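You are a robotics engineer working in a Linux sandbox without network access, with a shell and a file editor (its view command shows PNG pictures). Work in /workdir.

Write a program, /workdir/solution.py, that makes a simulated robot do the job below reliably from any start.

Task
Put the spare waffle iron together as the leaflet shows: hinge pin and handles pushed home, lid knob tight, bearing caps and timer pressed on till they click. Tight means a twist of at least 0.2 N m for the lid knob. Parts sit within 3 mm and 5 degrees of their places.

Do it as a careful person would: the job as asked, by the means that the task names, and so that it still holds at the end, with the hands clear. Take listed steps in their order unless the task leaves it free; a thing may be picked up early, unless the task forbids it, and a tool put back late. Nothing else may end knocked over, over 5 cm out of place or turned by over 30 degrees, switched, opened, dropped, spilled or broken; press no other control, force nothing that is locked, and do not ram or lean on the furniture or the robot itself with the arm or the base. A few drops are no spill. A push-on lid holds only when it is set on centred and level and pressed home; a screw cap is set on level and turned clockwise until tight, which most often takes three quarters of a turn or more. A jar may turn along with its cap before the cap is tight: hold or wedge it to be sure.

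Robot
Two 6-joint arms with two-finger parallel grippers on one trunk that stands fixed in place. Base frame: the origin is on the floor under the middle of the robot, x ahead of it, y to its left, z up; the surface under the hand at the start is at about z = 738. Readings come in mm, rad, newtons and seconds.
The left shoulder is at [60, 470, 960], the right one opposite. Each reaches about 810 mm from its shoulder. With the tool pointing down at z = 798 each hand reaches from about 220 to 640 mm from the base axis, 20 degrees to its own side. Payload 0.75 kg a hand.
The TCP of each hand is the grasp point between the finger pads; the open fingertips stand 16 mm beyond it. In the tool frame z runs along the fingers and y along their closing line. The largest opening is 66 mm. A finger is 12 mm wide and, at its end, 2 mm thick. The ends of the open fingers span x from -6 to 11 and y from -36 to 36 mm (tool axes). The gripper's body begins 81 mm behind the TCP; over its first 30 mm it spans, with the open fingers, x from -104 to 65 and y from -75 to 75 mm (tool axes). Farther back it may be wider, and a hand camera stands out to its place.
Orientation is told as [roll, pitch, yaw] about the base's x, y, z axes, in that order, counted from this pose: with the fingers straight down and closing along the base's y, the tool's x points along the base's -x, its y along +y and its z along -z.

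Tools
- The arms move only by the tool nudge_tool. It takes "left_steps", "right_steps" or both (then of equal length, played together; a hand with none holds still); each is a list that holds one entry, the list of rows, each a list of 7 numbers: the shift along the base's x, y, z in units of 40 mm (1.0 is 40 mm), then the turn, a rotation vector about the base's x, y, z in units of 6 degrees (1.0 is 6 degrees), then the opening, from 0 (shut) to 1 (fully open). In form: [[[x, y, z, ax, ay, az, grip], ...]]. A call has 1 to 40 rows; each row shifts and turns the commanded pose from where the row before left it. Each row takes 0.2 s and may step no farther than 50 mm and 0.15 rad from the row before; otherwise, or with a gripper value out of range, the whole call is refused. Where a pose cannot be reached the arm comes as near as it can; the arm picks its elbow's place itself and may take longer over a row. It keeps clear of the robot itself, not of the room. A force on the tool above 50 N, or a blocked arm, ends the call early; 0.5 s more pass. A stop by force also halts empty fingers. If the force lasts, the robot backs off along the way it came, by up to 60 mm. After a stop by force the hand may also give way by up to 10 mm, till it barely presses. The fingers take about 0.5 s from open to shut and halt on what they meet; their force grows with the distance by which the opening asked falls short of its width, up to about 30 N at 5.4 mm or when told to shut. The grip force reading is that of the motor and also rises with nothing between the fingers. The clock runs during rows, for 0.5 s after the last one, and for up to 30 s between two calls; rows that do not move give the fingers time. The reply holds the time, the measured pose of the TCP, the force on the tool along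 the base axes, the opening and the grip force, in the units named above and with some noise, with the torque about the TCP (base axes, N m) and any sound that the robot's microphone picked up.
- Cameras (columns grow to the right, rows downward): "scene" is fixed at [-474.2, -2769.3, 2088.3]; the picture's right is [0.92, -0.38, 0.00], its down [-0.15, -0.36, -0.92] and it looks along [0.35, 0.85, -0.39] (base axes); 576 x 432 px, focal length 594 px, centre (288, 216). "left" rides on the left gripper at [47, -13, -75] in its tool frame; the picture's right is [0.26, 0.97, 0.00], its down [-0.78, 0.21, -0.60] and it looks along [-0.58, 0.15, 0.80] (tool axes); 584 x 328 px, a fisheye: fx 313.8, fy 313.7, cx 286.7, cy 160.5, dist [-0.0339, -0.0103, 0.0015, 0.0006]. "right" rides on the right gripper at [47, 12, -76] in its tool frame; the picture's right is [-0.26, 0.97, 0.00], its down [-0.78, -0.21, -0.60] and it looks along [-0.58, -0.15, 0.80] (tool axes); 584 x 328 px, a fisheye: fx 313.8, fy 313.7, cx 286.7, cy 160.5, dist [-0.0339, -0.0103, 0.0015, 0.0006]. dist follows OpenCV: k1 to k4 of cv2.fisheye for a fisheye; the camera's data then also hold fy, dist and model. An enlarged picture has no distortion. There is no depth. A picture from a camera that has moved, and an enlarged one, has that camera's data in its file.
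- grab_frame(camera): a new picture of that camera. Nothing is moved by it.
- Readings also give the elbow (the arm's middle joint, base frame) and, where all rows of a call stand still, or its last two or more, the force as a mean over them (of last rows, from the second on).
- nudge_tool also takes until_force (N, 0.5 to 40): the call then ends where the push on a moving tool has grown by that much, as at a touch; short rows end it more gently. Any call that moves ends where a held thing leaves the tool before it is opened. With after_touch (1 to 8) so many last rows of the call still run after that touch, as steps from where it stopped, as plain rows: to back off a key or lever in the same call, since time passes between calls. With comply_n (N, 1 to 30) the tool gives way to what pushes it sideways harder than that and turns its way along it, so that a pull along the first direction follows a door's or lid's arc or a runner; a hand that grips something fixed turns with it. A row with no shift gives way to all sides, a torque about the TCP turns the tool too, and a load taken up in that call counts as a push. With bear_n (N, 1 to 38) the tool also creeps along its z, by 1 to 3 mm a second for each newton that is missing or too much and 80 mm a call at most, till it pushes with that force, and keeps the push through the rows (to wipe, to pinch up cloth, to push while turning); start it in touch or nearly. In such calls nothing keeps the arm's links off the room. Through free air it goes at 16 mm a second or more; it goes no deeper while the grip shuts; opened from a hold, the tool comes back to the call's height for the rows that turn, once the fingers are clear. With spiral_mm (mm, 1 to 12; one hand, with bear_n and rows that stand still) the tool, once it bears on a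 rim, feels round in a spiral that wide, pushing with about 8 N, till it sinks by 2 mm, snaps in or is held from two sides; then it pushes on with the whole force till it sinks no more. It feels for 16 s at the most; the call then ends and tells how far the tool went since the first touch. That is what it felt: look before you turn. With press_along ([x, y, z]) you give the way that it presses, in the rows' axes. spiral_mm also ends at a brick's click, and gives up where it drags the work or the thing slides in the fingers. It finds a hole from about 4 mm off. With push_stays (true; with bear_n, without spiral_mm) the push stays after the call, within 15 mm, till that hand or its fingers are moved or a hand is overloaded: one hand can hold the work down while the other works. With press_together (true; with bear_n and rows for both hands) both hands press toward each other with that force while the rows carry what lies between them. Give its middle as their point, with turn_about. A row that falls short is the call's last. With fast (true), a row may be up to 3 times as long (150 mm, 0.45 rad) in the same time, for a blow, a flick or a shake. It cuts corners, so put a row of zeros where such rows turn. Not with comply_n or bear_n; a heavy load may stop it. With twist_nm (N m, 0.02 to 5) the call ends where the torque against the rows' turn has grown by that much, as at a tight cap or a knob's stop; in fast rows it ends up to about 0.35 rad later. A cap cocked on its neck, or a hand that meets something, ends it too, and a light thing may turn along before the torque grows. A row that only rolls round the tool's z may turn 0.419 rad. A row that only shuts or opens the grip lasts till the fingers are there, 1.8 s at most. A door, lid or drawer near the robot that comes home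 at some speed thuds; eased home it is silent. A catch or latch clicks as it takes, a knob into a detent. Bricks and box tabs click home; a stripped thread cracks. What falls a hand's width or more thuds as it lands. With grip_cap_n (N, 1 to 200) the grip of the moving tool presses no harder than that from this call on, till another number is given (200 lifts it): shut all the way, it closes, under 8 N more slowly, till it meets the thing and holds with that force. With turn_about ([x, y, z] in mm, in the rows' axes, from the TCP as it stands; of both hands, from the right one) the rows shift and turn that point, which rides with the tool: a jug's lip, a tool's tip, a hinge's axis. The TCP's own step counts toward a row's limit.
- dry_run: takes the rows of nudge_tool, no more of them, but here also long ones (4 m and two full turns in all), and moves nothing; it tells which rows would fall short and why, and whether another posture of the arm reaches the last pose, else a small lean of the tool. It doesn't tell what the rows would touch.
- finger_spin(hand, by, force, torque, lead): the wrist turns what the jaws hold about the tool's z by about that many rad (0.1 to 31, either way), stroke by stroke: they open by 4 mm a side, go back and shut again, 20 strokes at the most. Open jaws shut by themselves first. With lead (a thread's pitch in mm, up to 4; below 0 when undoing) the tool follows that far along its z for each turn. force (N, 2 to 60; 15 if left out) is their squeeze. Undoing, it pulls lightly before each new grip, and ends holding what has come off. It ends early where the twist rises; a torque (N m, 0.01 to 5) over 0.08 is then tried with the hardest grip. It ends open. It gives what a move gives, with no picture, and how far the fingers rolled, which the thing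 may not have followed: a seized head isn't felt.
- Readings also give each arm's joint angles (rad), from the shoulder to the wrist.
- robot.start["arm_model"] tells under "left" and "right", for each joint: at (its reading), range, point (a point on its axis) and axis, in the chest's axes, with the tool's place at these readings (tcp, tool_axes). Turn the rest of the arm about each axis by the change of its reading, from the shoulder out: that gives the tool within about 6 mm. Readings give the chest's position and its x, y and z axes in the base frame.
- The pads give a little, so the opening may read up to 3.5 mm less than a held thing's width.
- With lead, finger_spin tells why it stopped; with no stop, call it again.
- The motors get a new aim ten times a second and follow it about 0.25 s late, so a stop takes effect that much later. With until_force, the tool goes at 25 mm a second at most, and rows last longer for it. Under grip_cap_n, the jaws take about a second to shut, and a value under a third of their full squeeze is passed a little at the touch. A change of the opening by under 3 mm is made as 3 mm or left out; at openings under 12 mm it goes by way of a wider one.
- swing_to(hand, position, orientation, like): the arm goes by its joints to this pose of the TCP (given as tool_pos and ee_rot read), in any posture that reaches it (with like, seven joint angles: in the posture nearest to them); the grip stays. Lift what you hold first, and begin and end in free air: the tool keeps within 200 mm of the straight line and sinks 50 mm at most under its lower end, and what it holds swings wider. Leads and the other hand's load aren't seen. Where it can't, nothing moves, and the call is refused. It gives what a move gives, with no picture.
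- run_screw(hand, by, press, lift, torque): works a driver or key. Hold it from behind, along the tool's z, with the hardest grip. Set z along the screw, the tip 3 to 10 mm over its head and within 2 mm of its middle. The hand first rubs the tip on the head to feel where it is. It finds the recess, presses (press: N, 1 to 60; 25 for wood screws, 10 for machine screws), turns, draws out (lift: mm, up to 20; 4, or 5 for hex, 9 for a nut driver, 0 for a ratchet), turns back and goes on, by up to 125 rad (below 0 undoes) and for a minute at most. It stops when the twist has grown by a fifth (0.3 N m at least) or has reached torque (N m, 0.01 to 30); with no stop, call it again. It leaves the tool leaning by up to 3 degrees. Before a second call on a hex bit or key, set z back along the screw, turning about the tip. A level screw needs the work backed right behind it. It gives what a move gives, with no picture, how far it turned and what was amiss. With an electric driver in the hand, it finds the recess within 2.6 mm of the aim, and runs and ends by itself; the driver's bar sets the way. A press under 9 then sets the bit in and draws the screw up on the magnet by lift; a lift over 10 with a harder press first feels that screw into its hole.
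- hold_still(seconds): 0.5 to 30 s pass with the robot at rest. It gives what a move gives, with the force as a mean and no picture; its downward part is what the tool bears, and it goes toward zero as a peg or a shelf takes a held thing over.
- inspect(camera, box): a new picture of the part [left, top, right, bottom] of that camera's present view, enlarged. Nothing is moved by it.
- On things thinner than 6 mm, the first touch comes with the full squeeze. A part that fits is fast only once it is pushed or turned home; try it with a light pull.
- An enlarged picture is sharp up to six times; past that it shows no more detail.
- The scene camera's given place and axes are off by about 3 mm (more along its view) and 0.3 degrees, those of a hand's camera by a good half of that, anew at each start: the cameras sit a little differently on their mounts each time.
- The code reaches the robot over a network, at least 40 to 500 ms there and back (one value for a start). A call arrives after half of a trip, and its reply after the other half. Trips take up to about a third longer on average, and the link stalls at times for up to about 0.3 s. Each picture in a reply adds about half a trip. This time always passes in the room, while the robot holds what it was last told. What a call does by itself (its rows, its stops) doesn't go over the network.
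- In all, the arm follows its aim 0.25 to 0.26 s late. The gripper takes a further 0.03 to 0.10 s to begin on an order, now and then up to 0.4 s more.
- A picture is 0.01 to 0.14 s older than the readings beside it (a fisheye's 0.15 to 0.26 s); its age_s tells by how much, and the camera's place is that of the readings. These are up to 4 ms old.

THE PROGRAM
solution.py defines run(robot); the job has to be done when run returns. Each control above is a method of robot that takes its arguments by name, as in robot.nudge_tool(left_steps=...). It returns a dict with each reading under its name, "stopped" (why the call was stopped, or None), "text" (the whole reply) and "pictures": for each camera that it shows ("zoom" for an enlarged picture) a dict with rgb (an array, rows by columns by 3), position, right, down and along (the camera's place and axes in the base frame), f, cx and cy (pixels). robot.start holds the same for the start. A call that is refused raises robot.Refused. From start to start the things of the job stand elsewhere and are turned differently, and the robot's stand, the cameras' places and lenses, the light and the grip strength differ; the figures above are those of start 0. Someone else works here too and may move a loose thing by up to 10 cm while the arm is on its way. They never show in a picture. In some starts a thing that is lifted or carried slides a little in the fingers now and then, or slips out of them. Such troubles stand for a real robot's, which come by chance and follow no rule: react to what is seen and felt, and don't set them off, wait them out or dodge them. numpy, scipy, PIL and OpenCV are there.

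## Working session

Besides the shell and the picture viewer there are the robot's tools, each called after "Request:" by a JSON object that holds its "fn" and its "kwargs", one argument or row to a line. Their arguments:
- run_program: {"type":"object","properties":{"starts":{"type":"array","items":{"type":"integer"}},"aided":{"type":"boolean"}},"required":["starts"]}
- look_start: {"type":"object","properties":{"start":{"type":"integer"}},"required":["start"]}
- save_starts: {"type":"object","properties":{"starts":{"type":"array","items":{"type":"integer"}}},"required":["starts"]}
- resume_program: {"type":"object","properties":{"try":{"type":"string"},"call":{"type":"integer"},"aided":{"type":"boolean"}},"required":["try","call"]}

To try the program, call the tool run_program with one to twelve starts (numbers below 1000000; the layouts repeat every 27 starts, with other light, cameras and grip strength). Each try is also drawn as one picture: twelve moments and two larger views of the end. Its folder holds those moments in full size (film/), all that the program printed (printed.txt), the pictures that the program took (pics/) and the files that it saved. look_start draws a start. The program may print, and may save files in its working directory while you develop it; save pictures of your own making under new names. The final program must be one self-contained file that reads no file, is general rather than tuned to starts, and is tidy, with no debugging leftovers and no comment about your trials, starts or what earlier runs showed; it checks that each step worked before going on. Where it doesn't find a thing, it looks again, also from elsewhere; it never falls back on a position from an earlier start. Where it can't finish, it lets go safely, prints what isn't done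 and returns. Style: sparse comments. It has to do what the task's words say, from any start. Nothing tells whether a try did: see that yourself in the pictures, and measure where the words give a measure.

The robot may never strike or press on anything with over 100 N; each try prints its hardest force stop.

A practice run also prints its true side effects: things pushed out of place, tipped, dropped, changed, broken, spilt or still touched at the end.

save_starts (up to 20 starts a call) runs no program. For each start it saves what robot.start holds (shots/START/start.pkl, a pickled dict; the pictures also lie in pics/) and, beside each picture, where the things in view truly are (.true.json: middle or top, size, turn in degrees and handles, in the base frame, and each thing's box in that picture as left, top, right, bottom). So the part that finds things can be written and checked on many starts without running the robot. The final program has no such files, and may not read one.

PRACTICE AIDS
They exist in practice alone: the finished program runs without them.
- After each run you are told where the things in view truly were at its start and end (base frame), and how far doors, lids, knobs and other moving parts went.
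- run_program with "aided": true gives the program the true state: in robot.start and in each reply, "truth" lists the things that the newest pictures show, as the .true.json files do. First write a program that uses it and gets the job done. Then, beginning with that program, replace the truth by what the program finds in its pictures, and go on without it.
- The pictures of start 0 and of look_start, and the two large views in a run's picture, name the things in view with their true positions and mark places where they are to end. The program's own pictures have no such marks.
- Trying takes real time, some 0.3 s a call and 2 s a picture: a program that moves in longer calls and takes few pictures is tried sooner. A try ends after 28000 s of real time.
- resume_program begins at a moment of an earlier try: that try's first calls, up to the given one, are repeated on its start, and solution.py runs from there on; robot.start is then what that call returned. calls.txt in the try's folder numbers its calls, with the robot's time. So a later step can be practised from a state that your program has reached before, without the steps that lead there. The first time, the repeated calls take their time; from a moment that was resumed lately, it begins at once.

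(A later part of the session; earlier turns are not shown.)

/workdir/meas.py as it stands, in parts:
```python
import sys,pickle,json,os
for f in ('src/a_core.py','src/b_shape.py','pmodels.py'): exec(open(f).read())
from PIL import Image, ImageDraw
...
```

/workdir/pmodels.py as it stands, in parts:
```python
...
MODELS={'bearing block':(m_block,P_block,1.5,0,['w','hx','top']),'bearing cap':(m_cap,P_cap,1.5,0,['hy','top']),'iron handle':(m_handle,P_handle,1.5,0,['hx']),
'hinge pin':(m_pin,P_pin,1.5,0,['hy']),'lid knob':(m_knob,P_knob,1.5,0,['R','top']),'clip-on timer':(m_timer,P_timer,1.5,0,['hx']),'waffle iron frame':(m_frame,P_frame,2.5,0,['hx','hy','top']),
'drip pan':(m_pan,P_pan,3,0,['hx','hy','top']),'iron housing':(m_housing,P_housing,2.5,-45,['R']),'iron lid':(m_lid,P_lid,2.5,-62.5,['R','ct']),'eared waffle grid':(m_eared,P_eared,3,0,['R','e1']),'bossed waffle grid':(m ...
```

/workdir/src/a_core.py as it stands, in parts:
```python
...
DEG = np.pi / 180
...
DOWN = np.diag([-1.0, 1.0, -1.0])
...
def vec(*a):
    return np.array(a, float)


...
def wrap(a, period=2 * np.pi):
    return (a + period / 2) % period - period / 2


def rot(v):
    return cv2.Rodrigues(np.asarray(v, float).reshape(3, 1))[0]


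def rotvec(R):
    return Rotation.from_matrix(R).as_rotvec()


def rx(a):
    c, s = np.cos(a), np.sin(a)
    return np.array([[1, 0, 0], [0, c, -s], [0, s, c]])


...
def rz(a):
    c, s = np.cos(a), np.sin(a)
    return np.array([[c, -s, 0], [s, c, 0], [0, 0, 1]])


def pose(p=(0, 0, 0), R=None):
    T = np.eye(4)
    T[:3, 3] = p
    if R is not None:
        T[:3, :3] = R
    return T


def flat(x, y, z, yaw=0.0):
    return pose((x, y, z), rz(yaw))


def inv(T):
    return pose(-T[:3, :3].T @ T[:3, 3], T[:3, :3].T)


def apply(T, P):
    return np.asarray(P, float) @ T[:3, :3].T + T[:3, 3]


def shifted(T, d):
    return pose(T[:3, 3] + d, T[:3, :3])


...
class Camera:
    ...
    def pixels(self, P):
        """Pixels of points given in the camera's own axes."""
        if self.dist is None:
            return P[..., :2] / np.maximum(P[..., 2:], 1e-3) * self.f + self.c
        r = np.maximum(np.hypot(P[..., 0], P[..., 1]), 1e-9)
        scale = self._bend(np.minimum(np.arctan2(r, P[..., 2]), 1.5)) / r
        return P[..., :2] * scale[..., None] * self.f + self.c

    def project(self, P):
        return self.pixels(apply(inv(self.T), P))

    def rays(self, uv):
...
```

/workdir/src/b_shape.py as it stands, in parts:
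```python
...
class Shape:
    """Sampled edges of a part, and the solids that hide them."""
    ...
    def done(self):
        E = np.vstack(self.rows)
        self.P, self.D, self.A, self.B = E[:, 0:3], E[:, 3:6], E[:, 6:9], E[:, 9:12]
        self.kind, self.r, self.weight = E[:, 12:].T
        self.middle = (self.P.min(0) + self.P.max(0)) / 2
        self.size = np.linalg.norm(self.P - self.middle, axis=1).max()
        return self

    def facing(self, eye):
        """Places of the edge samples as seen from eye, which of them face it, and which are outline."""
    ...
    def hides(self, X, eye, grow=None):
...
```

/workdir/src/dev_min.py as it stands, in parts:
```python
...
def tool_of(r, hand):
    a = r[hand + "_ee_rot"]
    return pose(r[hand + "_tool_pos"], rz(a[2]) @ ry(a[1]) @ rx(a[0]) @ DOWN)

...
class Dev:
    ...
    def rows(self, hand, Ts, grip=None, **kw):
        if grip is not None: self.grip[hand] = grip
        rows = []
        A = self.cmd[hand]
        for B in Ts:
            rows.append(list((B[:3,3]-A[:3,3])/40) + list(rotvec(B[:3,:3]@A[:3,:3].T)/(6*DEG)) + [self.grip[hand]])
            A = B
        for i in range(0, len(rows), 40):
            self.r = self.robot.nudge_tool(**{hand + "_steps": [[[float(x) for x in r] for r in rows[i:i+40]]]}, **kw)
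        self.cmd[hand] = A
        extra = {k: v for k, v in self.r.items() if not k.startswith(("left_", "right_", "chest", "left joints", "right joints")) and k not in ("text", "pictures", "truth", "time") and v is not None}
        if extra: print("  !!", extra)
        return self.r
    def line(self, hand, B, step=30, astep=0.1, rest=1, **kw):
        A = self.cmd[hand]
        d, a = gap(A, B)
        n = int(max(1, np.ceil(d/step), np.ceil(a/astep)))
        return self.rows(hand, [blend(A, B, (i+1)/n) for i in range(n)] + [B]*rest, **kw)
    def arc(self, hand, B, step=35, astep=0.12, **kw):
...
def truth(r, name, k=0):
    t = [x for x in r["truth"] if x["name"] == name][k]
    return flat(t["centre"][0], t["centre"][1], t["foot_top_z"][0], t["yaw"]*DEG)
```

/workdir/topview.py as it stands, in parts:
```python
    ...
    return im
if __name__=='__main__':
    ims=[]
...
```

View /workdir/tmp/a.png

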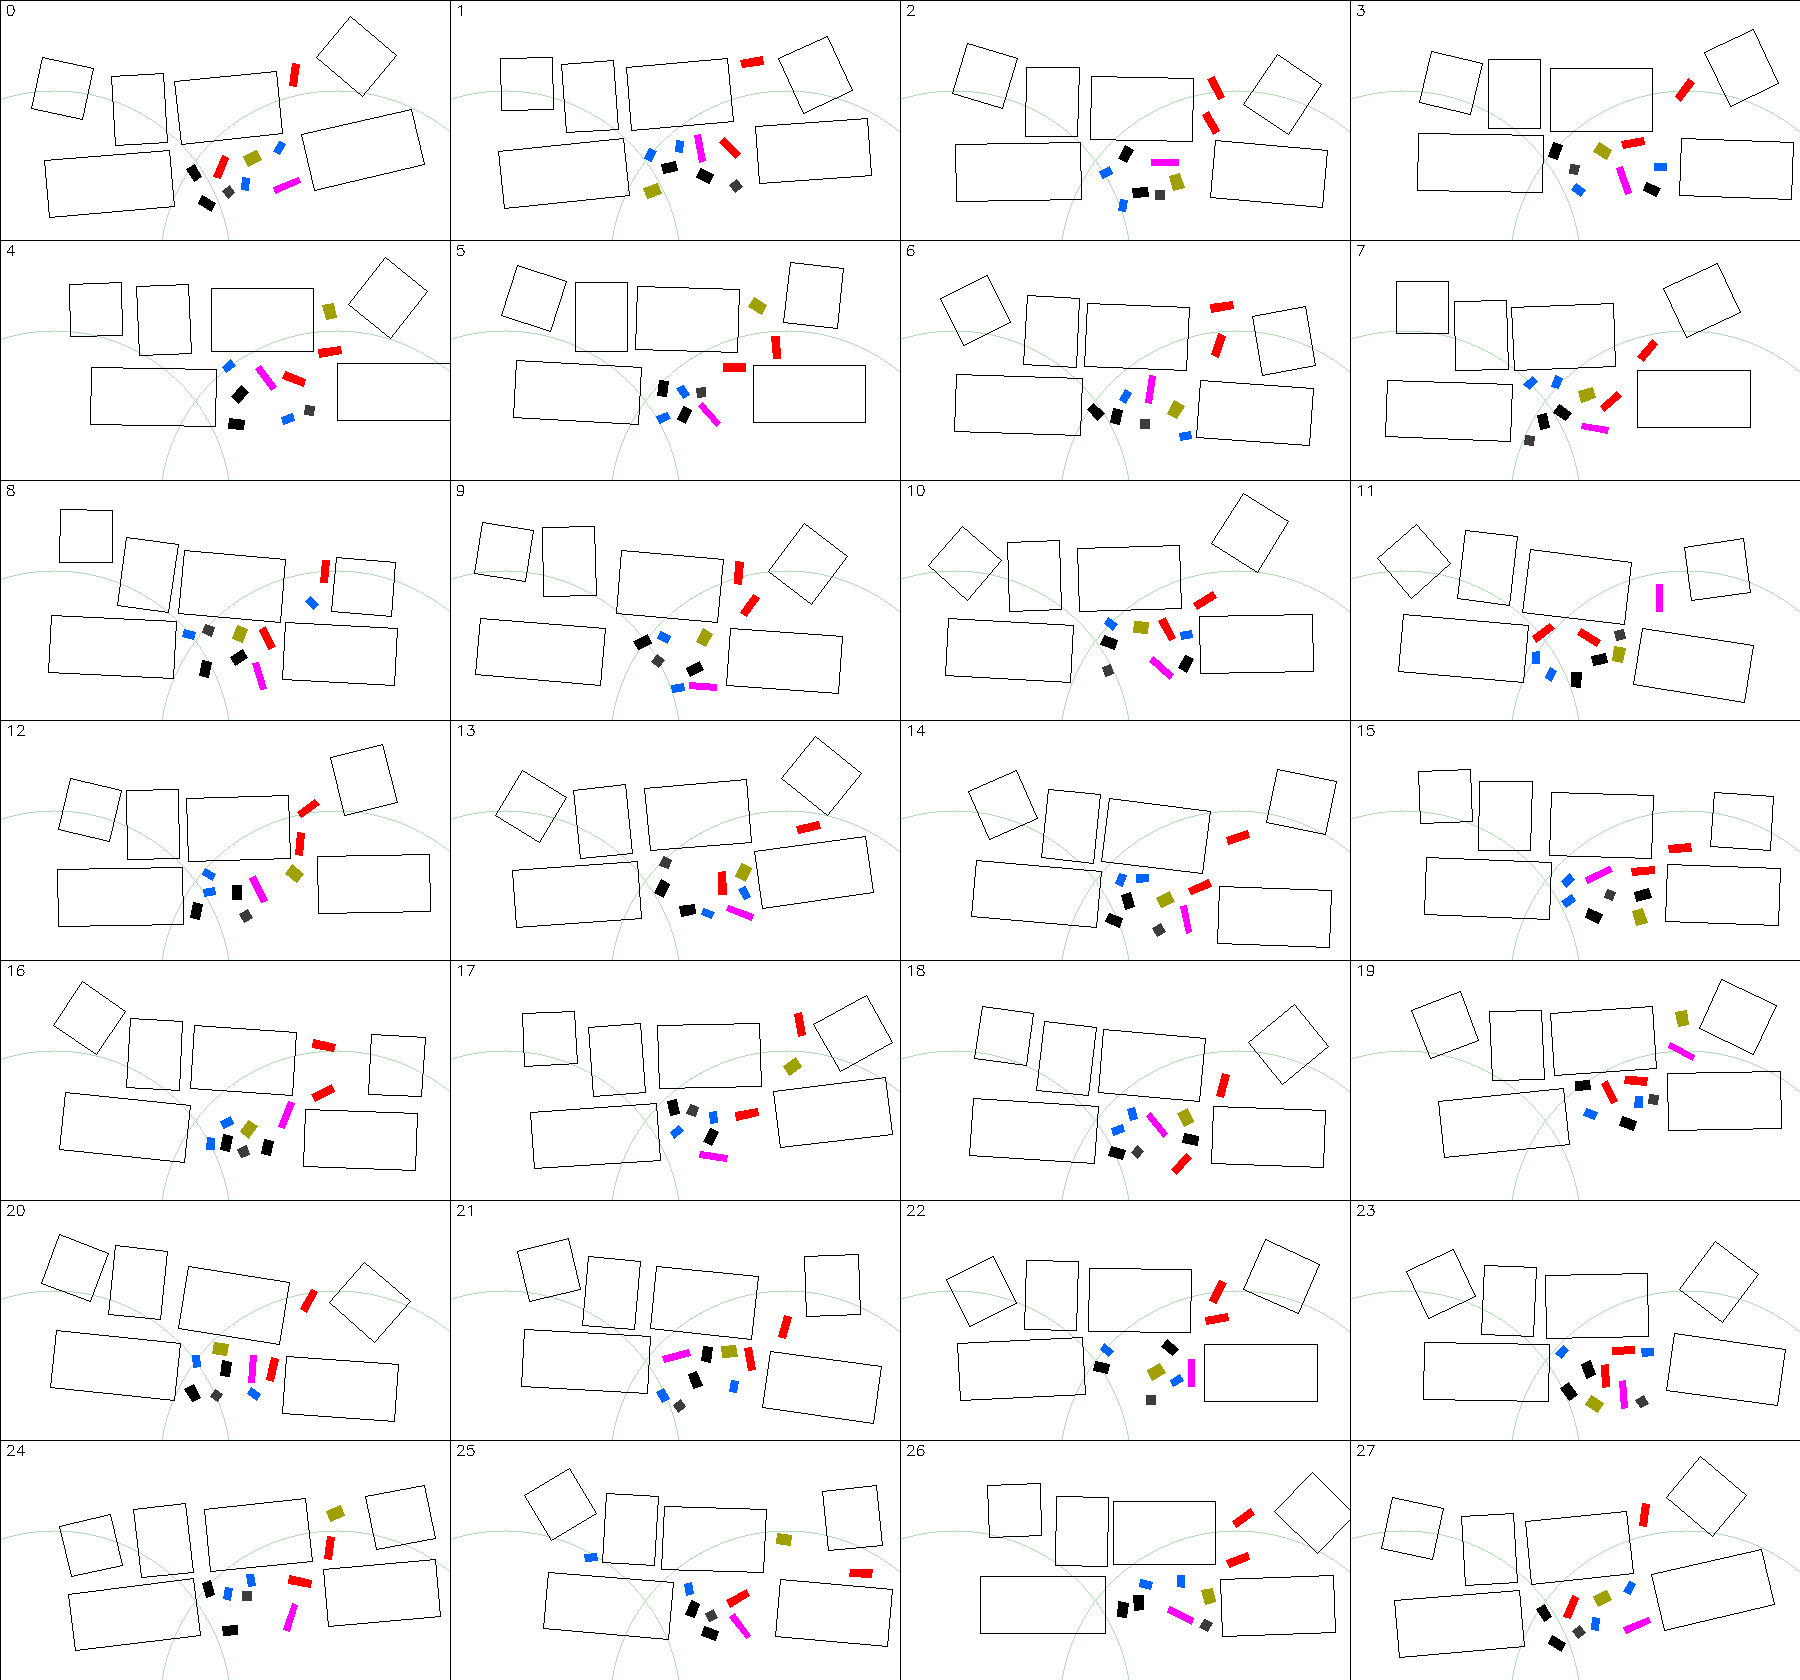

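```bash
cd /workdir; sed -i 's/"truth", "time")/"truth", "time", "head pan, tilt")/' src/dev_min.py; cat > exp5.py <<'E'

def run(robot):
    d = Dev(robot)
    r0 = robot.start
    F = truth(r0, "waffle iron frame"); zt = F[2,3]
    h = "right"
    R = F[:3,:3] @ rx(35*DEG) @ rz(90*DEG) @ DOWN
    G = pose(apply(F, (150, -12, 88)), R)
    def show(tag):
        r = robot.hold_still(seconds=0.5)
        z = robot.grab_frame(camera=h)
        t = [x for x in z["truth"] if x["name"] == "waffle iron frame"]
        print(tag, d.cmd[h][:3,3].round(), r[h+"_tool_pos"], r[h+"_mean force"], r[h+"_gripper_width"], [(x["centre"], x["yaw"]) for x in t])
    d.arc(h, shifted(G, -80*R[:,2]))
    show("pre")
    d.line(h, G, step=10); show("at")
    d.rows(h, [G]*4, grip=0); show("grip")
    for k in range(4):
        d.line(h, shifted(d.cmd[h], (-25,0,0)), step=6); show("pull")
    d.rows(h, [d.cmd[h]]*4, grip=1); show("open")
    d.line(h, shifted(d.cmd[h], (-30,0,120)))
E
cat src/a_core.py src/dev_min.py exp5.py > solution.py
```

```text
(no output)
```

Request:
{"fn": "run_program", "kwargs": {
  "starts": [12],
  "aided": true
}}

```text
start 12: the program ran to its end; ended at 31 s after 25 calls; force stops 0; side effects: none; picture: runs/009_start12/film.png
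truly, at the start (base frame, mm): waffle iron frame middle [589.0, -144.0, 799.0], turned -88.0 degrees; drip pan middle [749.0, -562.0, 763.0], turned -166.0 degrees; bearing block middle [378.0, -48.0, 767.0], turned 10.0 degrees; bearing block middle [435.0, -47.0, 767.0], turned 151.0 degrees; iron housing middle [359.0, 249.0, 771.0], turned -89.0 degrees; eared waffle grid middle [603.0, 139.0, 759.0], turned -89.0 degrees; bossed waffle grid middle [649.0, 350.0, 776.0], turned 77.0 degrees; iron lid middle [402.0, -597.0, 770.0], turned -89.0 degrees; hinge pin middle [386.0, -212.0, 757.0], turned -64.0 degrees; iron handle middle [655.0, -377.0, 757.0], turned 126.0 degrees; iron handle middle [537.0, -350.0, 757.0], turned 175.0 degrees; bearing cap middle [313.0, -5.0, 765.0], turned -103.0 degrees; bearing cap middle [375.0, -141.0, 765.0], turned -90.0 degrees; lid knob middle [296.0, -170.0, 757.0], turned 34.0 degrees; clip-on timer middle [438.0, -332.0, 757.0], turned -130.0 degrees
truly, at the end (base frame, mm): waffle iron frame middle [519.0, -157.0, 799.0], turned -95.0 degrees; drip pan middle [749.0, -562.0, 763.0], turned -166.0 degrees; bearing block middle [378.0, -48.0, 767.0], turned 10.0 degrees; bearing block middle [411.0, -44.0, 767.0], turned 175.0 degrees; iron housing middle [359.0, 249.0, 771.0], turned -89.0 degrees; eared waffle grid middle [603.0, 139.0, 759.0], turned -89.0 degrees; bossed waffle grid middle [649.0, 350.0, 776.0], turned 77.0 degrees; iron lid middle [402.0, -597.0, 770.0], turned -89.0 degrees; hinge pin middle [378.0, -207.0, 757.0], turned -45.0 degrees; iron handle middle [655.0, -377.0, 757.0], turned 126.0 degrees; iron handle middle [537.0, -350.0, 757.0], turned 175.0 degrees; bearing cap middle [313.0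, -5.0, 765.0], turned -103.0 degrees; bearing cap middle [375.0, -141.0, 765.0], turned -90.0 degrees; lid knob middle [296.0, -170.0, 757.0], turned 34.0 degrees; clip-on timer middle [422.0, -349.0, 757.0], turned -116.0 degrees; leaflet middle [828.0, -156.0, 879.0], turned -89.0 degrees
pre [ 536. -296.  901.] [535.8, -294.7, 902.8] [0.46, 0.91, 4.86] 65.9 [([589.0, -144.0, 799.0], -88.0)]
at [ 582. -294.  835.] [577.3, -294.7, 832.2] [-8.19, -3.15, 4.0] 65.9 [([589.0, -144.0, 799.0], -88.0)]
grip [ 582. -294.  835.] [579.7, -299.5, 832.2] [-6.15, -3.12, 5.87] 30.4 [([589.0, -143.0, 799.0], -87.0)]
pull [ 557. -294.  835.] [562.9, -302.7, 832.0] [16.54, 5.56, -1.22] 30.1 [([578.0, -147.0, 799.0], -89.0)]
pull [ 532. -294.  835.] [538.1, -307.1, 831.6] [16.26, 3.84, 0.29] 30.1 [([559.0, -152.0, 799.0], -92.0)]
pull [ 507. -294.  835.] [514.5, -309.9, 831.4] [15.76, 2.97, -0.03] 30.2 [([540.0, -155.0, 799.0], -93.0)]
pull [ 482. -294.  835.] [489.2, -311.5, 831.5] [15.41, 2.71, 0.09] 30.7 [([519.0, -157.0, 799.0], -95.0)]
open [ 482. -294.  835.] [479.7, -295.1, 828.9] [7.56, 4.83, -5.91] 65.7 [([519.0, -157.0, 799.0], -95.0)]
```

```bash
cd /workdir; cat > tmp/v.py <<'E'
import pickle,sys,numpy as np,cv2
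from PIL import Image
L=pickle.load(open('runs/008_start3/log.pkl','rb'))
g=lambda a:(255*(a/255.)**0.5).astype(np.uint8)
M=Image.new('RGB',(584*3,328*2+584))
for k,i in enumerate([58,59,60,62,63,2]): M.paste(Image.fromarray(g(L[i]['pic']['rgb'])),((k%3)*584,(k//3)*328))
for k,i in enumerate([61,64,8]): M.paste(Image.fromarray(g(L[i]['pic']['rgb'])),(k*584,656))
M.save('tmp/a.png')
E
rm -f tmp/a.png; python tmp/v.py
```

```text
(no output)
```

View /workdir/tmp/a.png

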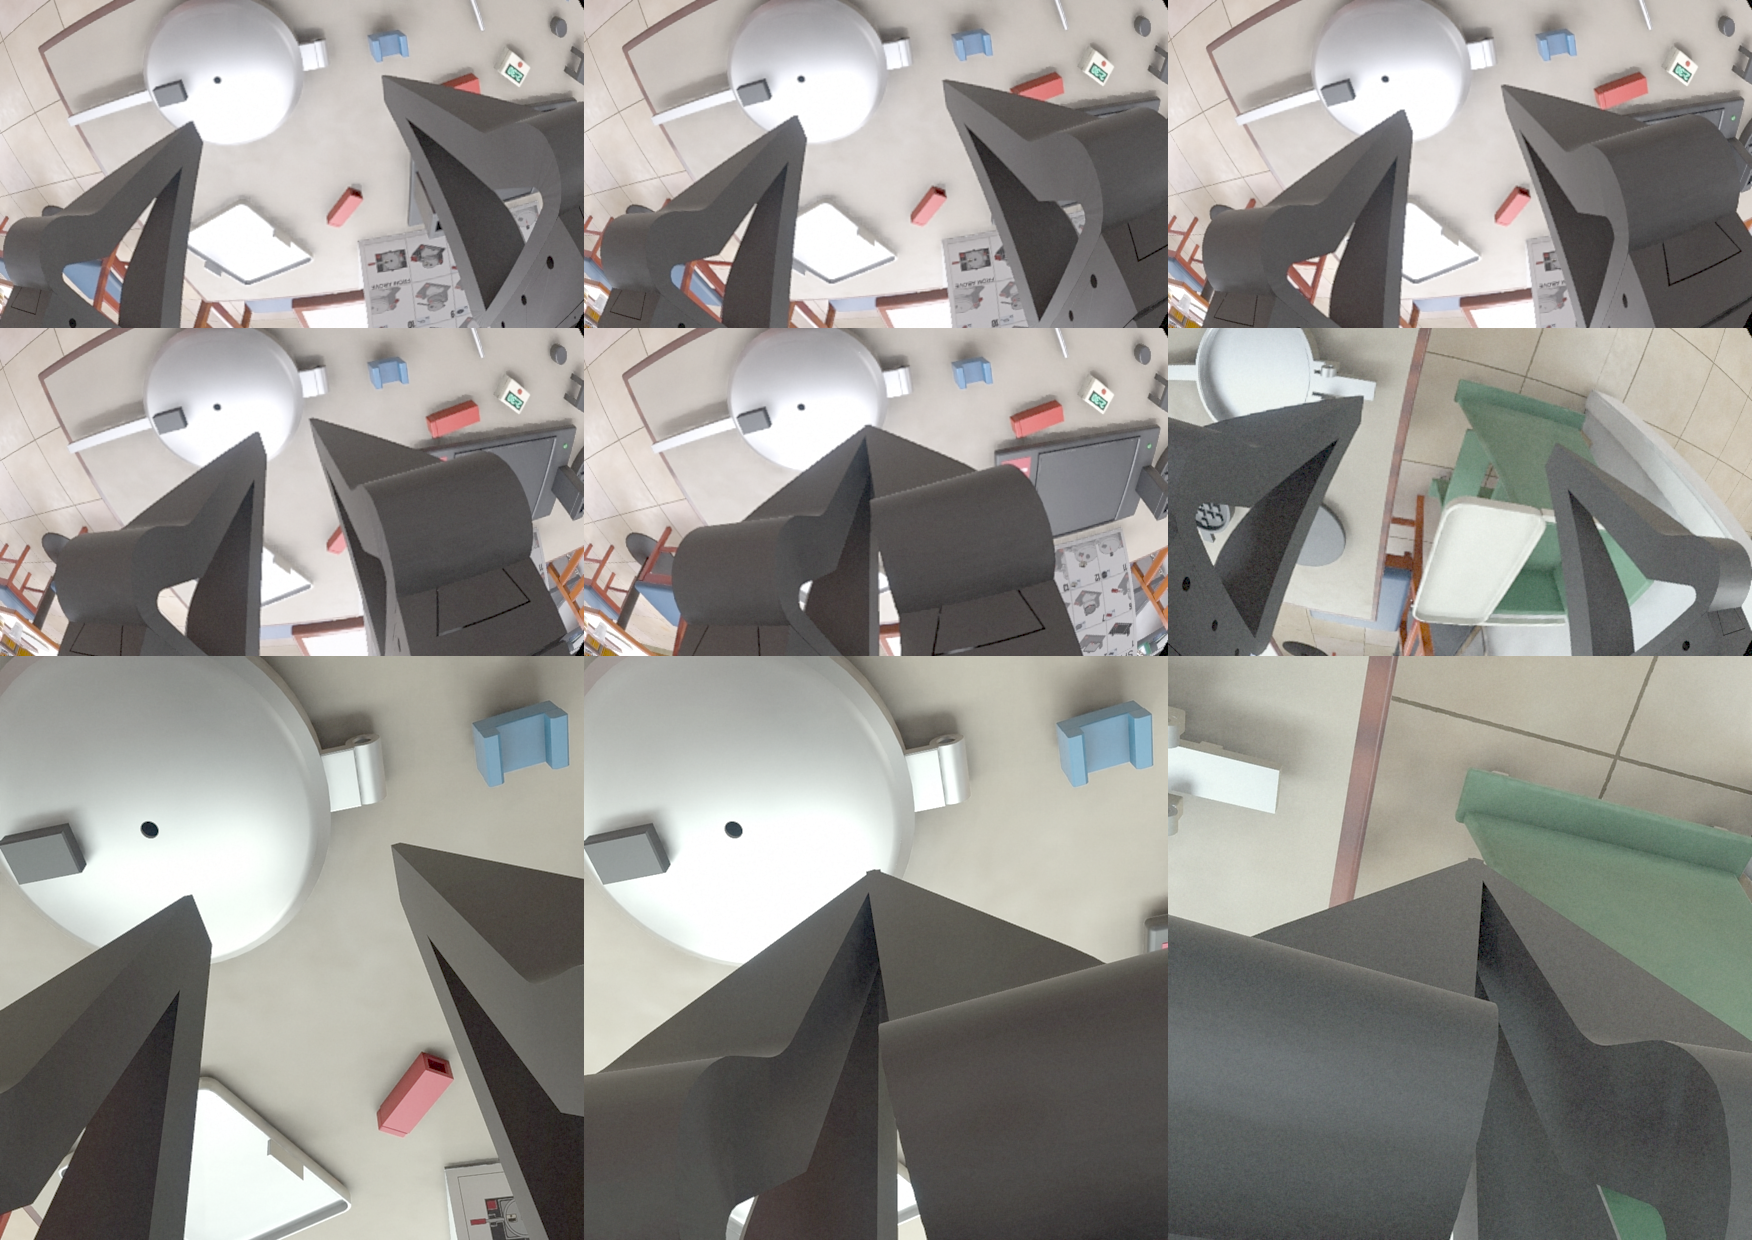

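```bash
cd /workdir; cat > tmp/v.py <<'E'
import pickle,sys,numpy as np,cv2
for f in ('src/a_core.py','src/dev_min.py'): exec(open(f).read())
np.set_printoptions(suppress=True,precision=1,linewidth=200)
L=pickle.load(open('runs/008_start3/log.pkl','rb'))
def cam(i):
    e=L[i]; c=Camera(e['pic']); c.T=inv(tool_of(e['r'],e['hand']))@c.T; return c,e['r'][e['hand']+'_gripper_width']
def tri(side,obs):
    def res(p):
        o=[]
        for i,uv in obs:
            c,w=cam(i); o.append((c.project(p+vec(0,side*w/2,0))-uv)*313/c.f[0])
        return np.concatenate(o)
    r=least_squares(res,vec(10,0,-10)); return r.x,np.abs(r.fun).max().round(1)
print([cam(i)[1] for i in (58,59,60,62,63)],cam(58)[0].T)
print('A tip',tri(-1,[(58,(193,121)),(59,(212,115)),(60,(237,109)),(62,(260,104)),(61,(191,239))]))
print('A pad',tri(-1,[(58,(202,140)),(59,(222,137)),(60,(244,131)),(62,(267,124)),(61,(211,289))]))
print('B tip',tri(1,[(58,(384,75)),(59,(360,80)),(60,(334,85)),(62,(311,90)),(61,(393,188))]))
print('B pad',tri(1,[(58,(386,98)),(59,(363,102)),(60,(337,107)),(62,(312,113)),(61,(400,243))]))
print('A low',tri(-1,[(58,(95,300)),(59,(131,312))]))
print('A bulge',tri(-1,[(58,(8,222)),(59,(22,222)),(60,(42,218)),(62,(66,215)),(63,(100,207))]))
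for i,uv in ((58,(202,140)),(58,(191,230)),(58,(181,327)),(58,(386,98)),(58,(440,220)),(58,(478,327)),(58,(45,215)),(58,(57,270)),(58,(95,212)),(62,(370,160)),(62,(397,275)),(63,(288,170)),(63,(303,270))):
    c,w=cam(i); d=c.rays(vec(*uv)); s=-1 if uv[0]<280 else 1; y=s*w/2
    print(i,uv,c.T[:3,3]+d*(y-c.T[1,3])/d[1])
ims=[]
for i in (58,60):
    ims.append(cv2.resize((255*(L[i]['pic']['rgb']/255.)**0.45).astype(np.uint8),None,fx=3,fy=3,interpolation=cv2.INTER_CUBIC)[150:,:,::-1])
cv2.imwrite('tmp/a.png',np.vstack(ims))
E
rm -f tmp/a.png; python tmp/v.py
```

```text
[66.0, 50.2, 33.0, 17.2, 0.0] [[ -0.3  -0.8  -0.6  46.5]
 [  1.   -0.2  -0.2  12.5]
 [ -0.   -0.6   0.8 -74.1]
 [  0.    0.    0.    1. ]]
A tip (array([ 5.6,  1.4, 16.6]), np.float64(0.9))
A pad (array([-3.3,  1.1, 17.1]), np.float64(2.4))
B tip (array([ 5. ,  0.9, 18.5]), np.float64(0.6))
B pad (array([-1.3, -0. , 14.3]), np.float64(2.8))
A low (array([ 17.4,   9.1, -58.7]), np.float64(4.4))
A bulge (array([ 26.3, -20. , -47.6]), np.float64(2.3))
58 (202, 140) [ -4.1 -33.   19.9]
58 (191, 230) [-13.5 -33.  -15.3]
58 (181, 327) [-19.1 -33.  -44.9]
58 (386, 98) [-1.5 33.  15. ]
58 (440, 220) [ -8.1  33.  -32.3]
58 (478, 327) [ -8.9  33.  -58.8]
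58 (45, 215) [ 27.7 -33.  -48.8]
58 (57, 270) [ 20.6 -33.  -54.6]
58 (95, 212) [ 18.8 -33.  -39.1]
62 (370, 160) [  70.2    8.6 -103.4]
62 (397, 275) [ 75.2   8.6 -90.2]
63 (288, 170) [ -2.5   0.  -10.3]
63 (303, 270) [-16.4   0.  -32.1]
```

View /workdir/tmp/a.png

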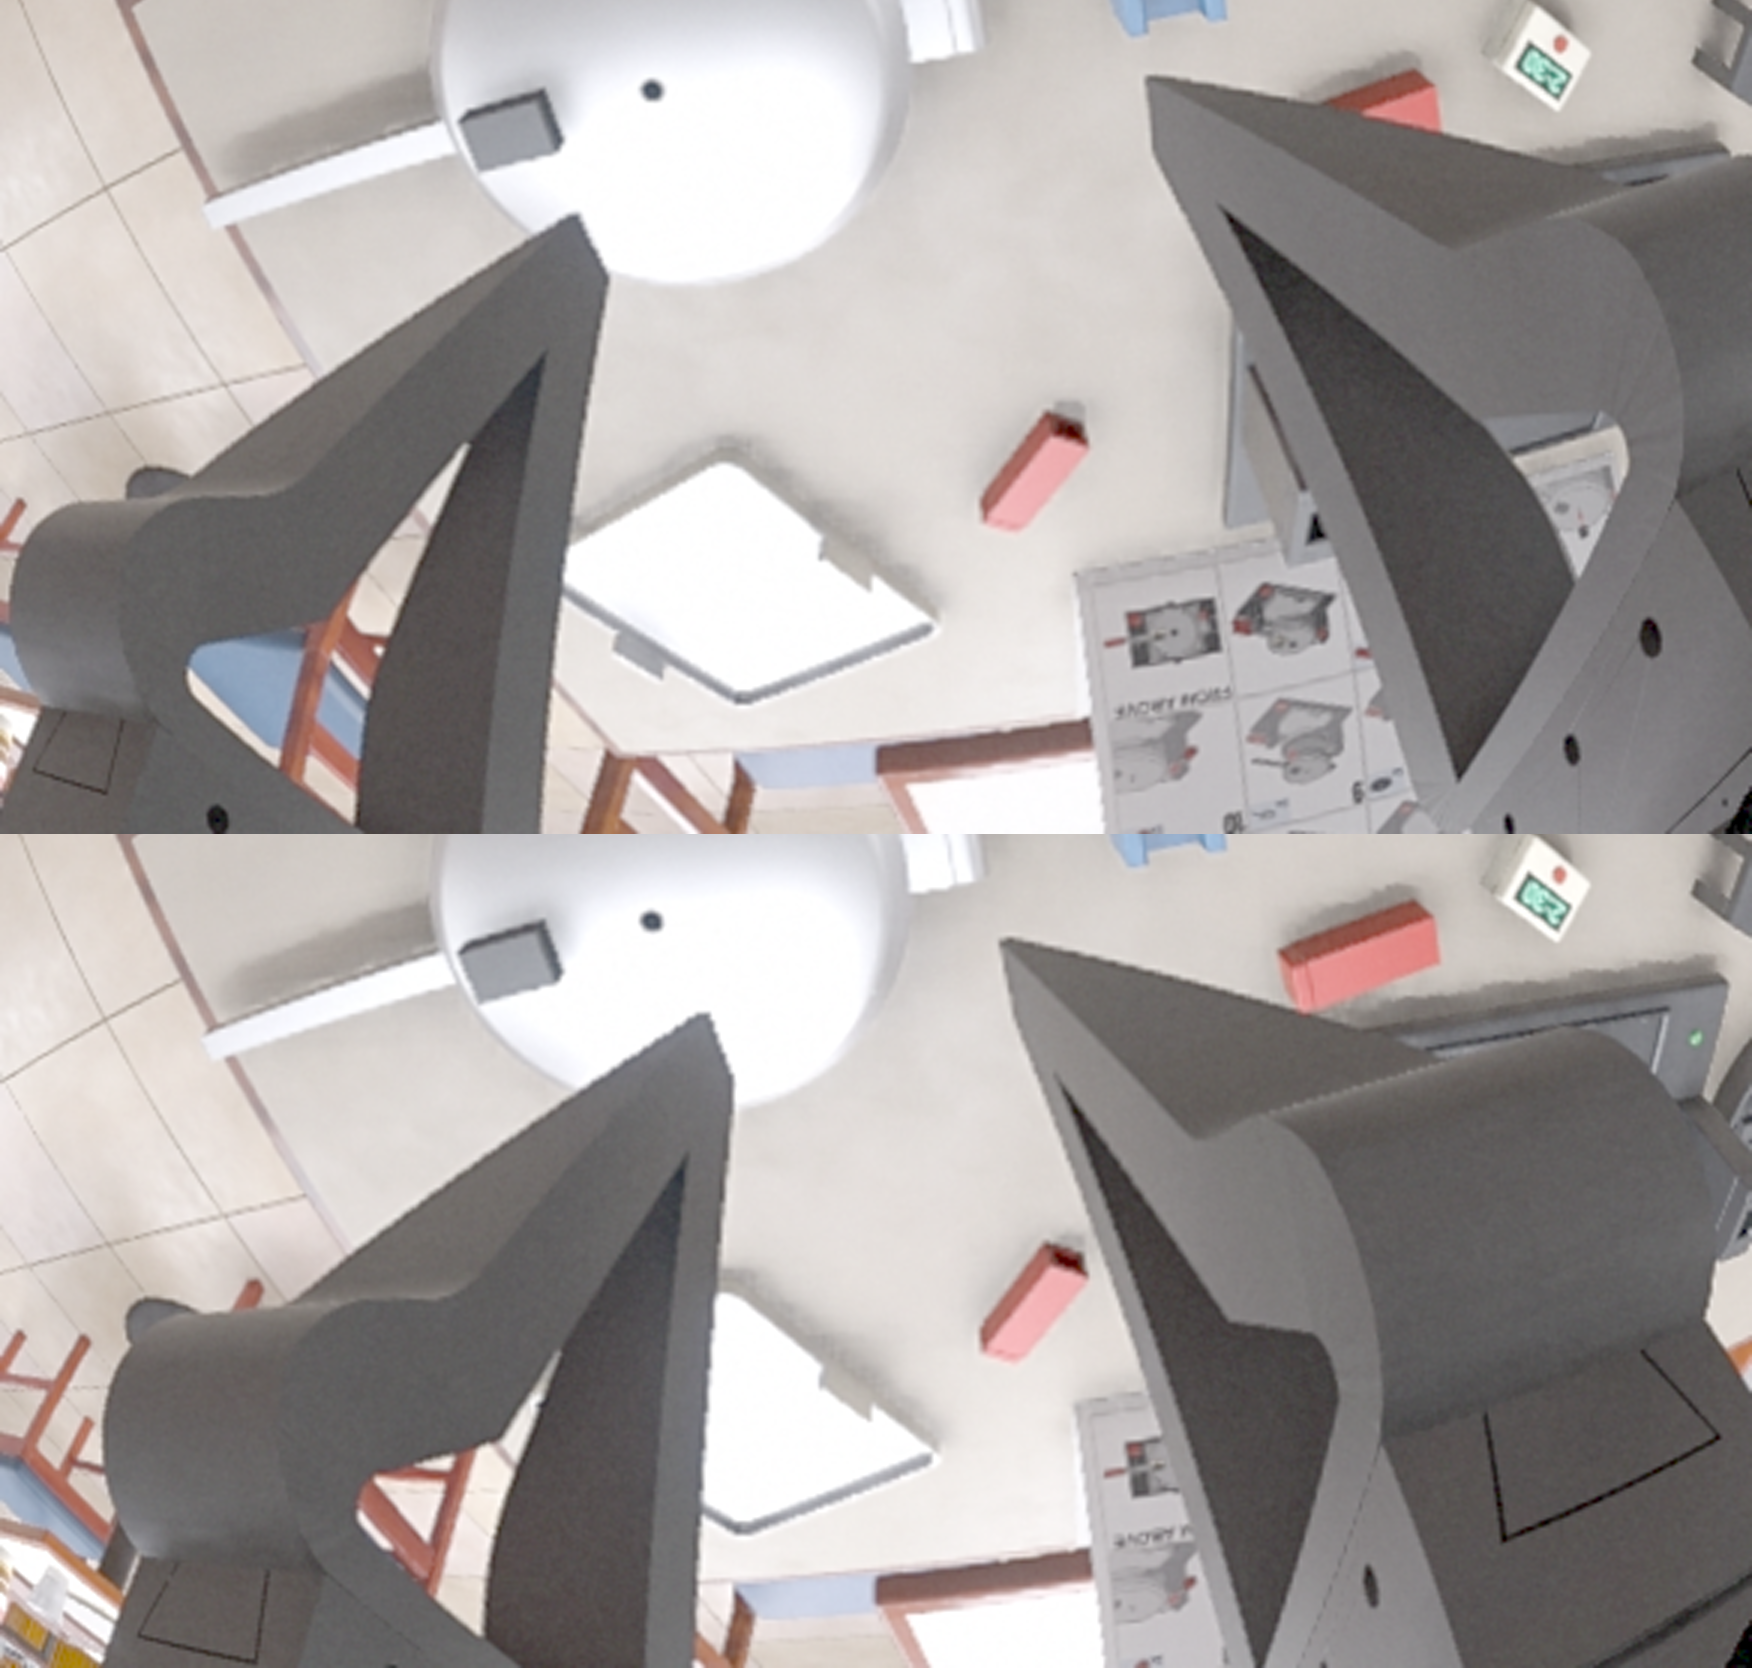

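```bash
cd /workdir; cat > src/c_edge.py <<'E'


# ---------------------------------------------------------------- edges in pictures

BINS = 8


class View:
    """A picture made ready for the search for edges."""

    def __init__(self, pic):
        self.cam = Camera(pic)
        self.rgb = self.cam.rgb
        self.size = vec(*self.rgb.shape[1::-1])
        self.img = cv2.GaussianBlur(np.sqrt(self.rgb.astype(np.float32) + 6) * 16, (0, 0), 0.8)
        self.free = np.ones(self.rgb.shape[:2], bool)
        grey = self.img.mean(2)
        grain = np.abs(cv2.Laplacian(grey, -1))[self.rgb.max(2) < 250]
        self.floor = max(0.5, 0.9 * float(np.median(grain))) if grain.size else 0.5
        self.maps = {}

    def inside(self, uv):
        ok = ((uv > 2) & (uv < self.size - 3)).all(-1)
        at = np.where(ok[..., None], uv + 0.5, 0).astype(int)
        return ok & self.free[at[..., 1], at[..., 0]]

    def edge_maps(self, spread):
        """For each direction, how near a sharp edge of that direction lies, less the clutter there."""
        if not self.maps:
            soft = cv2.GaussianBlur(self.img, (0, 0), 0.7)
            gx, gy = cv2.Sobel(soft, -1, 1, 0) / 8, cv2.Sobel(soft, -1, 0, 1) / 8
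            xx, yy, xy = (gx * gx).sum(2), (gy * gy).sum(2), (gx * gy).sum(2)
            angle = 0.5 * np.arctan2(2 * xy, xx - yy)
            g = np.sqrt(xx + yy)
            v, u = np.indices(g.shape, np.float32)
            du, dv = np.cos(angle), np.sin(angle)
            beside = {k: cv2.remap(g, u + k * du, v + k * dv, cv2.INTER_LINEAR) for k in (-4, -1, 1, 4)}
            sharp = g - 0.5 * (beside[-4] + beside[4])
            ridge = (g >= beside[-1]) & (g > beside[1]) & (sharp > self.floor) & (sharp > 0.3 * g) & self.free
            self.ridges = [ridge & (np.abs(wrap(angle - k * np.pi / BINS, np.pi)) < 0.3) for k in range(BINS)]
        if spread not in self.maps:
            near = []
            for ridge in self.ridges:
                ridge = ridge.astype(np.float32)
                lines = (ridge > 0) & (cv2.boxFilter(ridge, -1, (7, 7), normalize=False) > 3.5)
                d = cv2.distanceTransform((~lines).astype(np.uint8), cv2.DIST_L2, 3)
                near.append(np.exp(-0.5 * (np.minimum(d, 99) / spread) ** 2))
            near = np.array(near)
            self.maps[spread] = (near - 0.6 * np.roll(near, BINS // 2, 0)) * self.free
        return self.maps[spread]

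    def profiles(self, uv, normal, reach):
        """Offsets and strengths of the sharp edges across each sample."""
        k = np.arange(-reach - 5, reach + 6, dtype=np.float32)
        along = np.stack([normal[:, 1], -normal[:, 0]], 1)
        line = uv[:, None] + k[None, :, None] * normal[:, None]
        cut = 0
        for d in (-2.2, -0.75, 0.75, 2.2):
            m = (line + d * along[:, None]).astype(np.float32)
            cut = cut + cv2.remap(self.img, m[..., 0], m[..., 1], cv2.INTER_LINEAR,
                                  borderMode=cv2.BORDER_REPLICATE) / 4
        g = np.linalg.norm(cut[:, 2:] - cut[:, :-2], axis=2) / 2
        low, mid, high = g[:, 3:-5], g[:, 4:-4], g[:, 5:-3]
        sharp = mid - 0.5 * (np.minimum(g[:, :-8], g[:, 1:-7]) + np.minimum(g[:, 8:], g[:, 7:-1]))
        peak = (mid >= high) & (mid > low) & (sharp > self.floor) & (sharp > 0.3 * mid) & self.inside(line[:, 5:-5])
        offset = k[5:-5] + 0.5 * (low - high) / np.minimum(low - 2 * mid + high, -1e-6)
        return offset, np.where(peak, np.minimum(sharp / (6 * self.floor), 1.0), 0.0)


class Trace:
    """The edge samples of one shape that a view shows; C is the shape's pose in the camera."""

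    def __init__(self, view, shape, C, others=(), most=400):
        self.view = view
        eye = inv(C)[:3, 3]
        X, seen, outline = shape.facing(eye)
        P = apply(C, X)
        seen &= (P[:, 2] > 15) & view.inside(view.cam.pixels(P))
        index = np.flatnonzero(seen)
        index = index[~shape.hides(X[index], eye)]
        for other, O in others:
            back = inv(O)
            index = index[~other.hides(apply(back, P[index]), back[:3, 3], 0.3)]
        if len(index) > most:
            index = index[np.linspace(0, len(index) - 1, most).astype(int)]
        uv = view.cam.pixels(P[index])
        t = view.cam.pixels(apply(C, X[index] + 0.1 * shape.D[index])) - uv
        length = np.linalg.norm(t, axis=1) + 1e-9
        self.index, self.X, self.uv, self.outline = index, X[index], uv, outline[index]
        self.normal = np.stack([-t[:, 1], t[:, 0]], 1) / length[:, None]
        self.weight = shape.weight[index] * np.minimum(length * 10 * shape.step / 4, 1.0)
        self.bin = np.round(np.arctan2(self.normal[:, 1], self.normal[:, 0]) / np.pi * BINS).astype(int) % BINS

    def search(self, reach):
        self.offset, self.strength = self.view.profiles(self.uv, self.normal, reach)

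    def moved(self, C):
        return ((self.view.cam.pixels(apply(C, self.X)) - self.uv) * self.normal).sum(1)

    def slopes(self, C):
        """Change of each sample's offset with a shift and a turn of the shape in its own axes."""
        P = apply(C, self.X)
        uv = self.view.cam.pixels(P)
        g = np.stack([((self.view.cam.pixels(P + 0.01 * e) - uv) * self.normal).sum(1) for e in np.eye(3)], 1)
        g = 100 * g @ C[:3, :3]
        return np.hstack([g, np.cross(self.X, g)])

    def pull(self, C, blur):
        """Distance of each sample to the edge that it most likely belongs to, and the trust in that."""
        d = self.offset - self.moved(C)[:, None]
        w = self.strength * np.exp(-0.5 * (d / blur) ** 2)
        total = w.sum(1)
        return (w * d).sum(1) / (total + 1e-9), total / (total + 0.12)
E
cat > calib.py <<'E'
import sys,pickle,time
for f in ('src/a_core.py','src/b_shape.py','src/c_edge.py','pmodels.py','src/dev_min.py'): exec(open(f).read())
np.set_printoptions(suppress=True,precision=2,linewidth=200)
def build(name,p=None):
    fn,p0,step,off,fix=MODELS[name]; s=Shape(step); fn(p or p0,s); return s.done()
def twist(T,x): return T@pose(x[:3],rot(x[3:]))
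def log6(T): return np.r_[T[:3,3],rotvec(T[:3,:3])]
def adj(T):
    R,p=T[:3,:3],T[:3,3]; A=np.zeros((6,6)); A[:3,:3]=A[3:,3:]=R; A[:3,3:]=np.cross(p,R.T).T; return A
WEDGE=[(-4,0,17),(6,0,17),(6,2.5,17),(-4,2.5,17),(18,0,-34),(18,24,-34),(-16,0,-62),(-16,24,-62),(18,0,-62),(18,24,-62)]
BULGE=[(20+10*np.cos(a),y,-48+10*np.sin(a)) for a in np.arange(12)*np.pi/6 for y in (0,24)]+[(x,y,-66) for x in (-16,22) for y in (0,28)]
def mask(view,mount,width,grow=2):
    m=np.zeros(view.free.shape,np.uint8); back=inv(mount)
    for s in (-1,1):
        for B in (WEDGE,BULGE):
            P=apply(back,np.array(B,float)*(1,s,1)+(0,s*width/2,0)); P=P[P[:,2]>1]
            H=P[ConvexHull(P[:,:2]/P[:,2:]).vertices]
            L=np.concatenate([np.linspace(H[i-1],H[i],8) for i in range(len(H))])
            cv2.fillPoly(m,[np.clip(view.cam.pixels(L),-9000,9000).round().astype(np.int32)],1)
    view.free=cv2.dilate(m,np.ones((2*grow+1,2*grow+1)))==0
def overlay(view,traces,Cs=None,k=1.5,gam=0.7):
    im=(255*(view.rgb/255.)**gam).astype(np.uint8); im[~view.free]=im[~view.free]//2+np.uint8([0,0,60])
    im=cv2.resize(im,None,fx=k,fy=k,interpolation=cv2.INTER_CUBIC)
    for t in traces:
        for u in t.uv: cv2.circle(im,tuple(np.round(((u+.5)*k-.5)*8).astype(int)),5,(0,255,0),-1,cv2.LINE_AA,3)
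    return im
def tile(ims,cols,path='tmp/a.png'):
    h=max(i.shape[0] for i in ims); w=max(i.shape[1] for i in ims); M=np.zeros((h*((len(ims)+cols-1)//cols),w*cols,3),np.uint8)
    for k,i in enumerate(ims): M[k//cols*h:,k%cols*w:][:i.shape[0],:i.shape[1]]=i
    cv2.imwrite(path,M[...,::-1])
def things(L):
    out={}
    for e in L:
        for t in e['truth']:
            if t['name'] in MODELS: out[(t['name'],*t['centre'][:2])]=(t['name'],flat(*t['centre'][:2],t['foot_top_z'][0],t['yaw']*DEG)@flat(MODELS[t['name']][3],0,0))
    return list(out.values())
def traces(view,W,obj,SH,most=300):
    Cs=[inv(W)@T for n,T in obj]; out=[]
    for k,((n,T),C) in enumerate(zip(obj,Cs)):
        if np.linalg.norm(C[:3,3])>650: continue
        oth=[(SH[m],Cs[j]) for j,(m,O) in enumerate(obj) if j!=k and np.linalg.norm(O[:2,3]-T[:2,3])<SH[m].size+SH[n].size+60]
        t=Trace(view,SH[n],C,oth,most); t.k=k
        if len(t.uv)>8: out.append(t)
    return out
def locate(view,W,obj,SH,rs=np.random.RandomState(0)):
    # stochastic search over turns about the camera and about the fingertips
    W0=W
    for spread,sa,sp,N in ((5,2.5*DEG,5,20000),(3,0.8*DEG,4,6000),(2,0.4*DEG,2,3000)):
        tr=traces(view,W,obj,SH)
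        if not tr: return None
        P=np.vstack([apply(inv(W)@obj[t.k][1],t.X) for t in tr]); b=np.concatenate([t.bin for t in tr]); w=np.concatenate([t.weight for t in tr])
        i=rs.choice(len(P),min(200,len(P)),False,w/w.sum()); P,b=P[i],b[i]; uv=view.cam.pixels(P)
        J=np.stack([(view.cam.pixels(apply(inv(twist(np.eye(4),e*1e-3)),P))-uv)*1e3 for e in np.eye(6)],0)
        x=rs.randn(N,6)*np.r_[[sp]*3,[sa]*3]; x[0]=0
        U=(uv+np.tensordot(x,J,1)).astype(np.float32); M=view.edge_maps(spread)
        sc=M[b[None],np.clip(U[...,1]+.5,0,M.shape[1]-1).astype(int),np.clip(U[...,0]+.5,0,M.shape[2]-1).astype(int)].mean(1)
        W=twist(W,x[sc.argmax()])
    for reach,blurs in ((8,(3,2.5,2,1.5)),(5,(1.5,1.2,1,1)),(3,(1,1,.8,.8))):
        tr=traces(view,W,obj,SH)
        for t in tr: t.search(reach)
        for bl in blurs:
            H=np.diag(np.r_[[1/15**2]*3,[1/0.1**2]*3])*10; g=H@log6(inv(W)@W0); ws=[]
            for t in tr:
                C=inv(W)@obj[t.k][1]; d,w=t.pull(C,bl); J=-t.slopes(C)@adj(inv(C)); ws.append((w,t.weight)); w=w*t.weight
                H+=(J.T*w)@J; g+=(J.T*w)@d
            W=twist(W,np.linalg.solve(H,g))
    w,u=np.hstack(ws)
    return W,H,(w*u).sum()/u.sum(),tr
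if __name__=='__main__':
    SH={n:build(n) for n in MODELS}
    s=int(sys.argv[1]); L=pickle.load(open(f'runs/008_start{s}/log.pkl','rb')); obj=things(L); print(len(obj)); ims=[]; out={}
    for i,e in enumerate(L):
        if e['tag'] not in ('pose','small','start'): continue
        v=View(e['pic']); T=tool_of(e['r'],e['hand']); m=inv(T)@v.cam.T; mask(v,m,e['r'][e['hand']+'_gripper_width'],4)
        r=locate(v,v.cam.T,obj,SH)
        if r is None: continue
        W,H,q,tr=r; x=log6(inv(T)@W@inv(m)); out[i]=(W,H,q)
        if i%8==0: print(i,e['tag'],e['hand'],'q %.2f fl %.2f'%(q,v.floor),x[:3],x[3:]/DEG,np.sqrt(np.diag(np.linalg.inv(H)))[:3]); ims.append(overlay(v,tr,k=1))
    pickle.dump(out,open(f'tmp/cams{s}.pkl','wb')); tile(ims[:12],3)
E
rm -f tmp/a.png; time python calib.py 3
```

```text
15
0 start left q 0.64 fl 1.22 [-1.24 -2.27 -0.08] [-1.87 -3.12 -0.55] [0.52 0.53 0.22]
16 small left q 0.68 fl 1.18 [ 4.74 -3.55  3.74] [-1.01 -1.26  2.81] [0.38 0.44 0.27]
24 small left q 0.67 fl 1.18 [5.28 2.35 3.77] [-1.6   2.88  1.1 ] [0.61 0.72 0.31]
32 small left q 0.69 fl 1.20 [-2.23 -0.51 -0.19] [-3.74 -0.31  1.28] [0.46 0.35 0.15]
40 small left q 0.56 fl 1.09 [-7.26 -1.42 -5.14] [-1.45 -2.48  0.52] [0.95 1.11 0.49]
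48 small left q 0.60 fl 1.04 [-11.25  -3.09  -2.62] [-1.07 -1.76  1.94] [1.32 2.75 1.16]
56 small left q 0.69 fl 1.28 [-4.26  2.05 -0.07] [-2.12  1.59  2.4 ] [0.56 0.5  0.26]
72 small right q 0.61 fl 0.67 [-1.97  8.19 -3.68] [ 1.16 -1.1  -1.31] [1.06 0.93 0.57]
80 small right q 0.67 fl 0.64 [-1.7  -1.02 -4.67] [ 0.65 -0.73 -1.95] [0.45 0.33 0.23]
88 small right q 0.62 fl 0.66 [-0.74 11.56 -7.63] [-0.05 -0.99 -1.64] [0.74 0.61 0.31]
96 small right q 0.67 fl 0.64 [ 5.16  2.87 -1.75] [ 0.61 -2.29 -1.5 ] [0.55 0.57 0.27]
104 small right q 0.69 fl 0.63 [ 5.09  0.75 -4.05] [-1.13 -1.84 -1.75] [0.29 0.32 0.31]
112 small right q 0.74 fl 0.65 [ 0.76  0.19 -5.64] [ 1.68  0.89 -1.48] [0.82 0.51 0.34]
real	0m36.958s
user	0m58.380s
sys	0m3.189s
```

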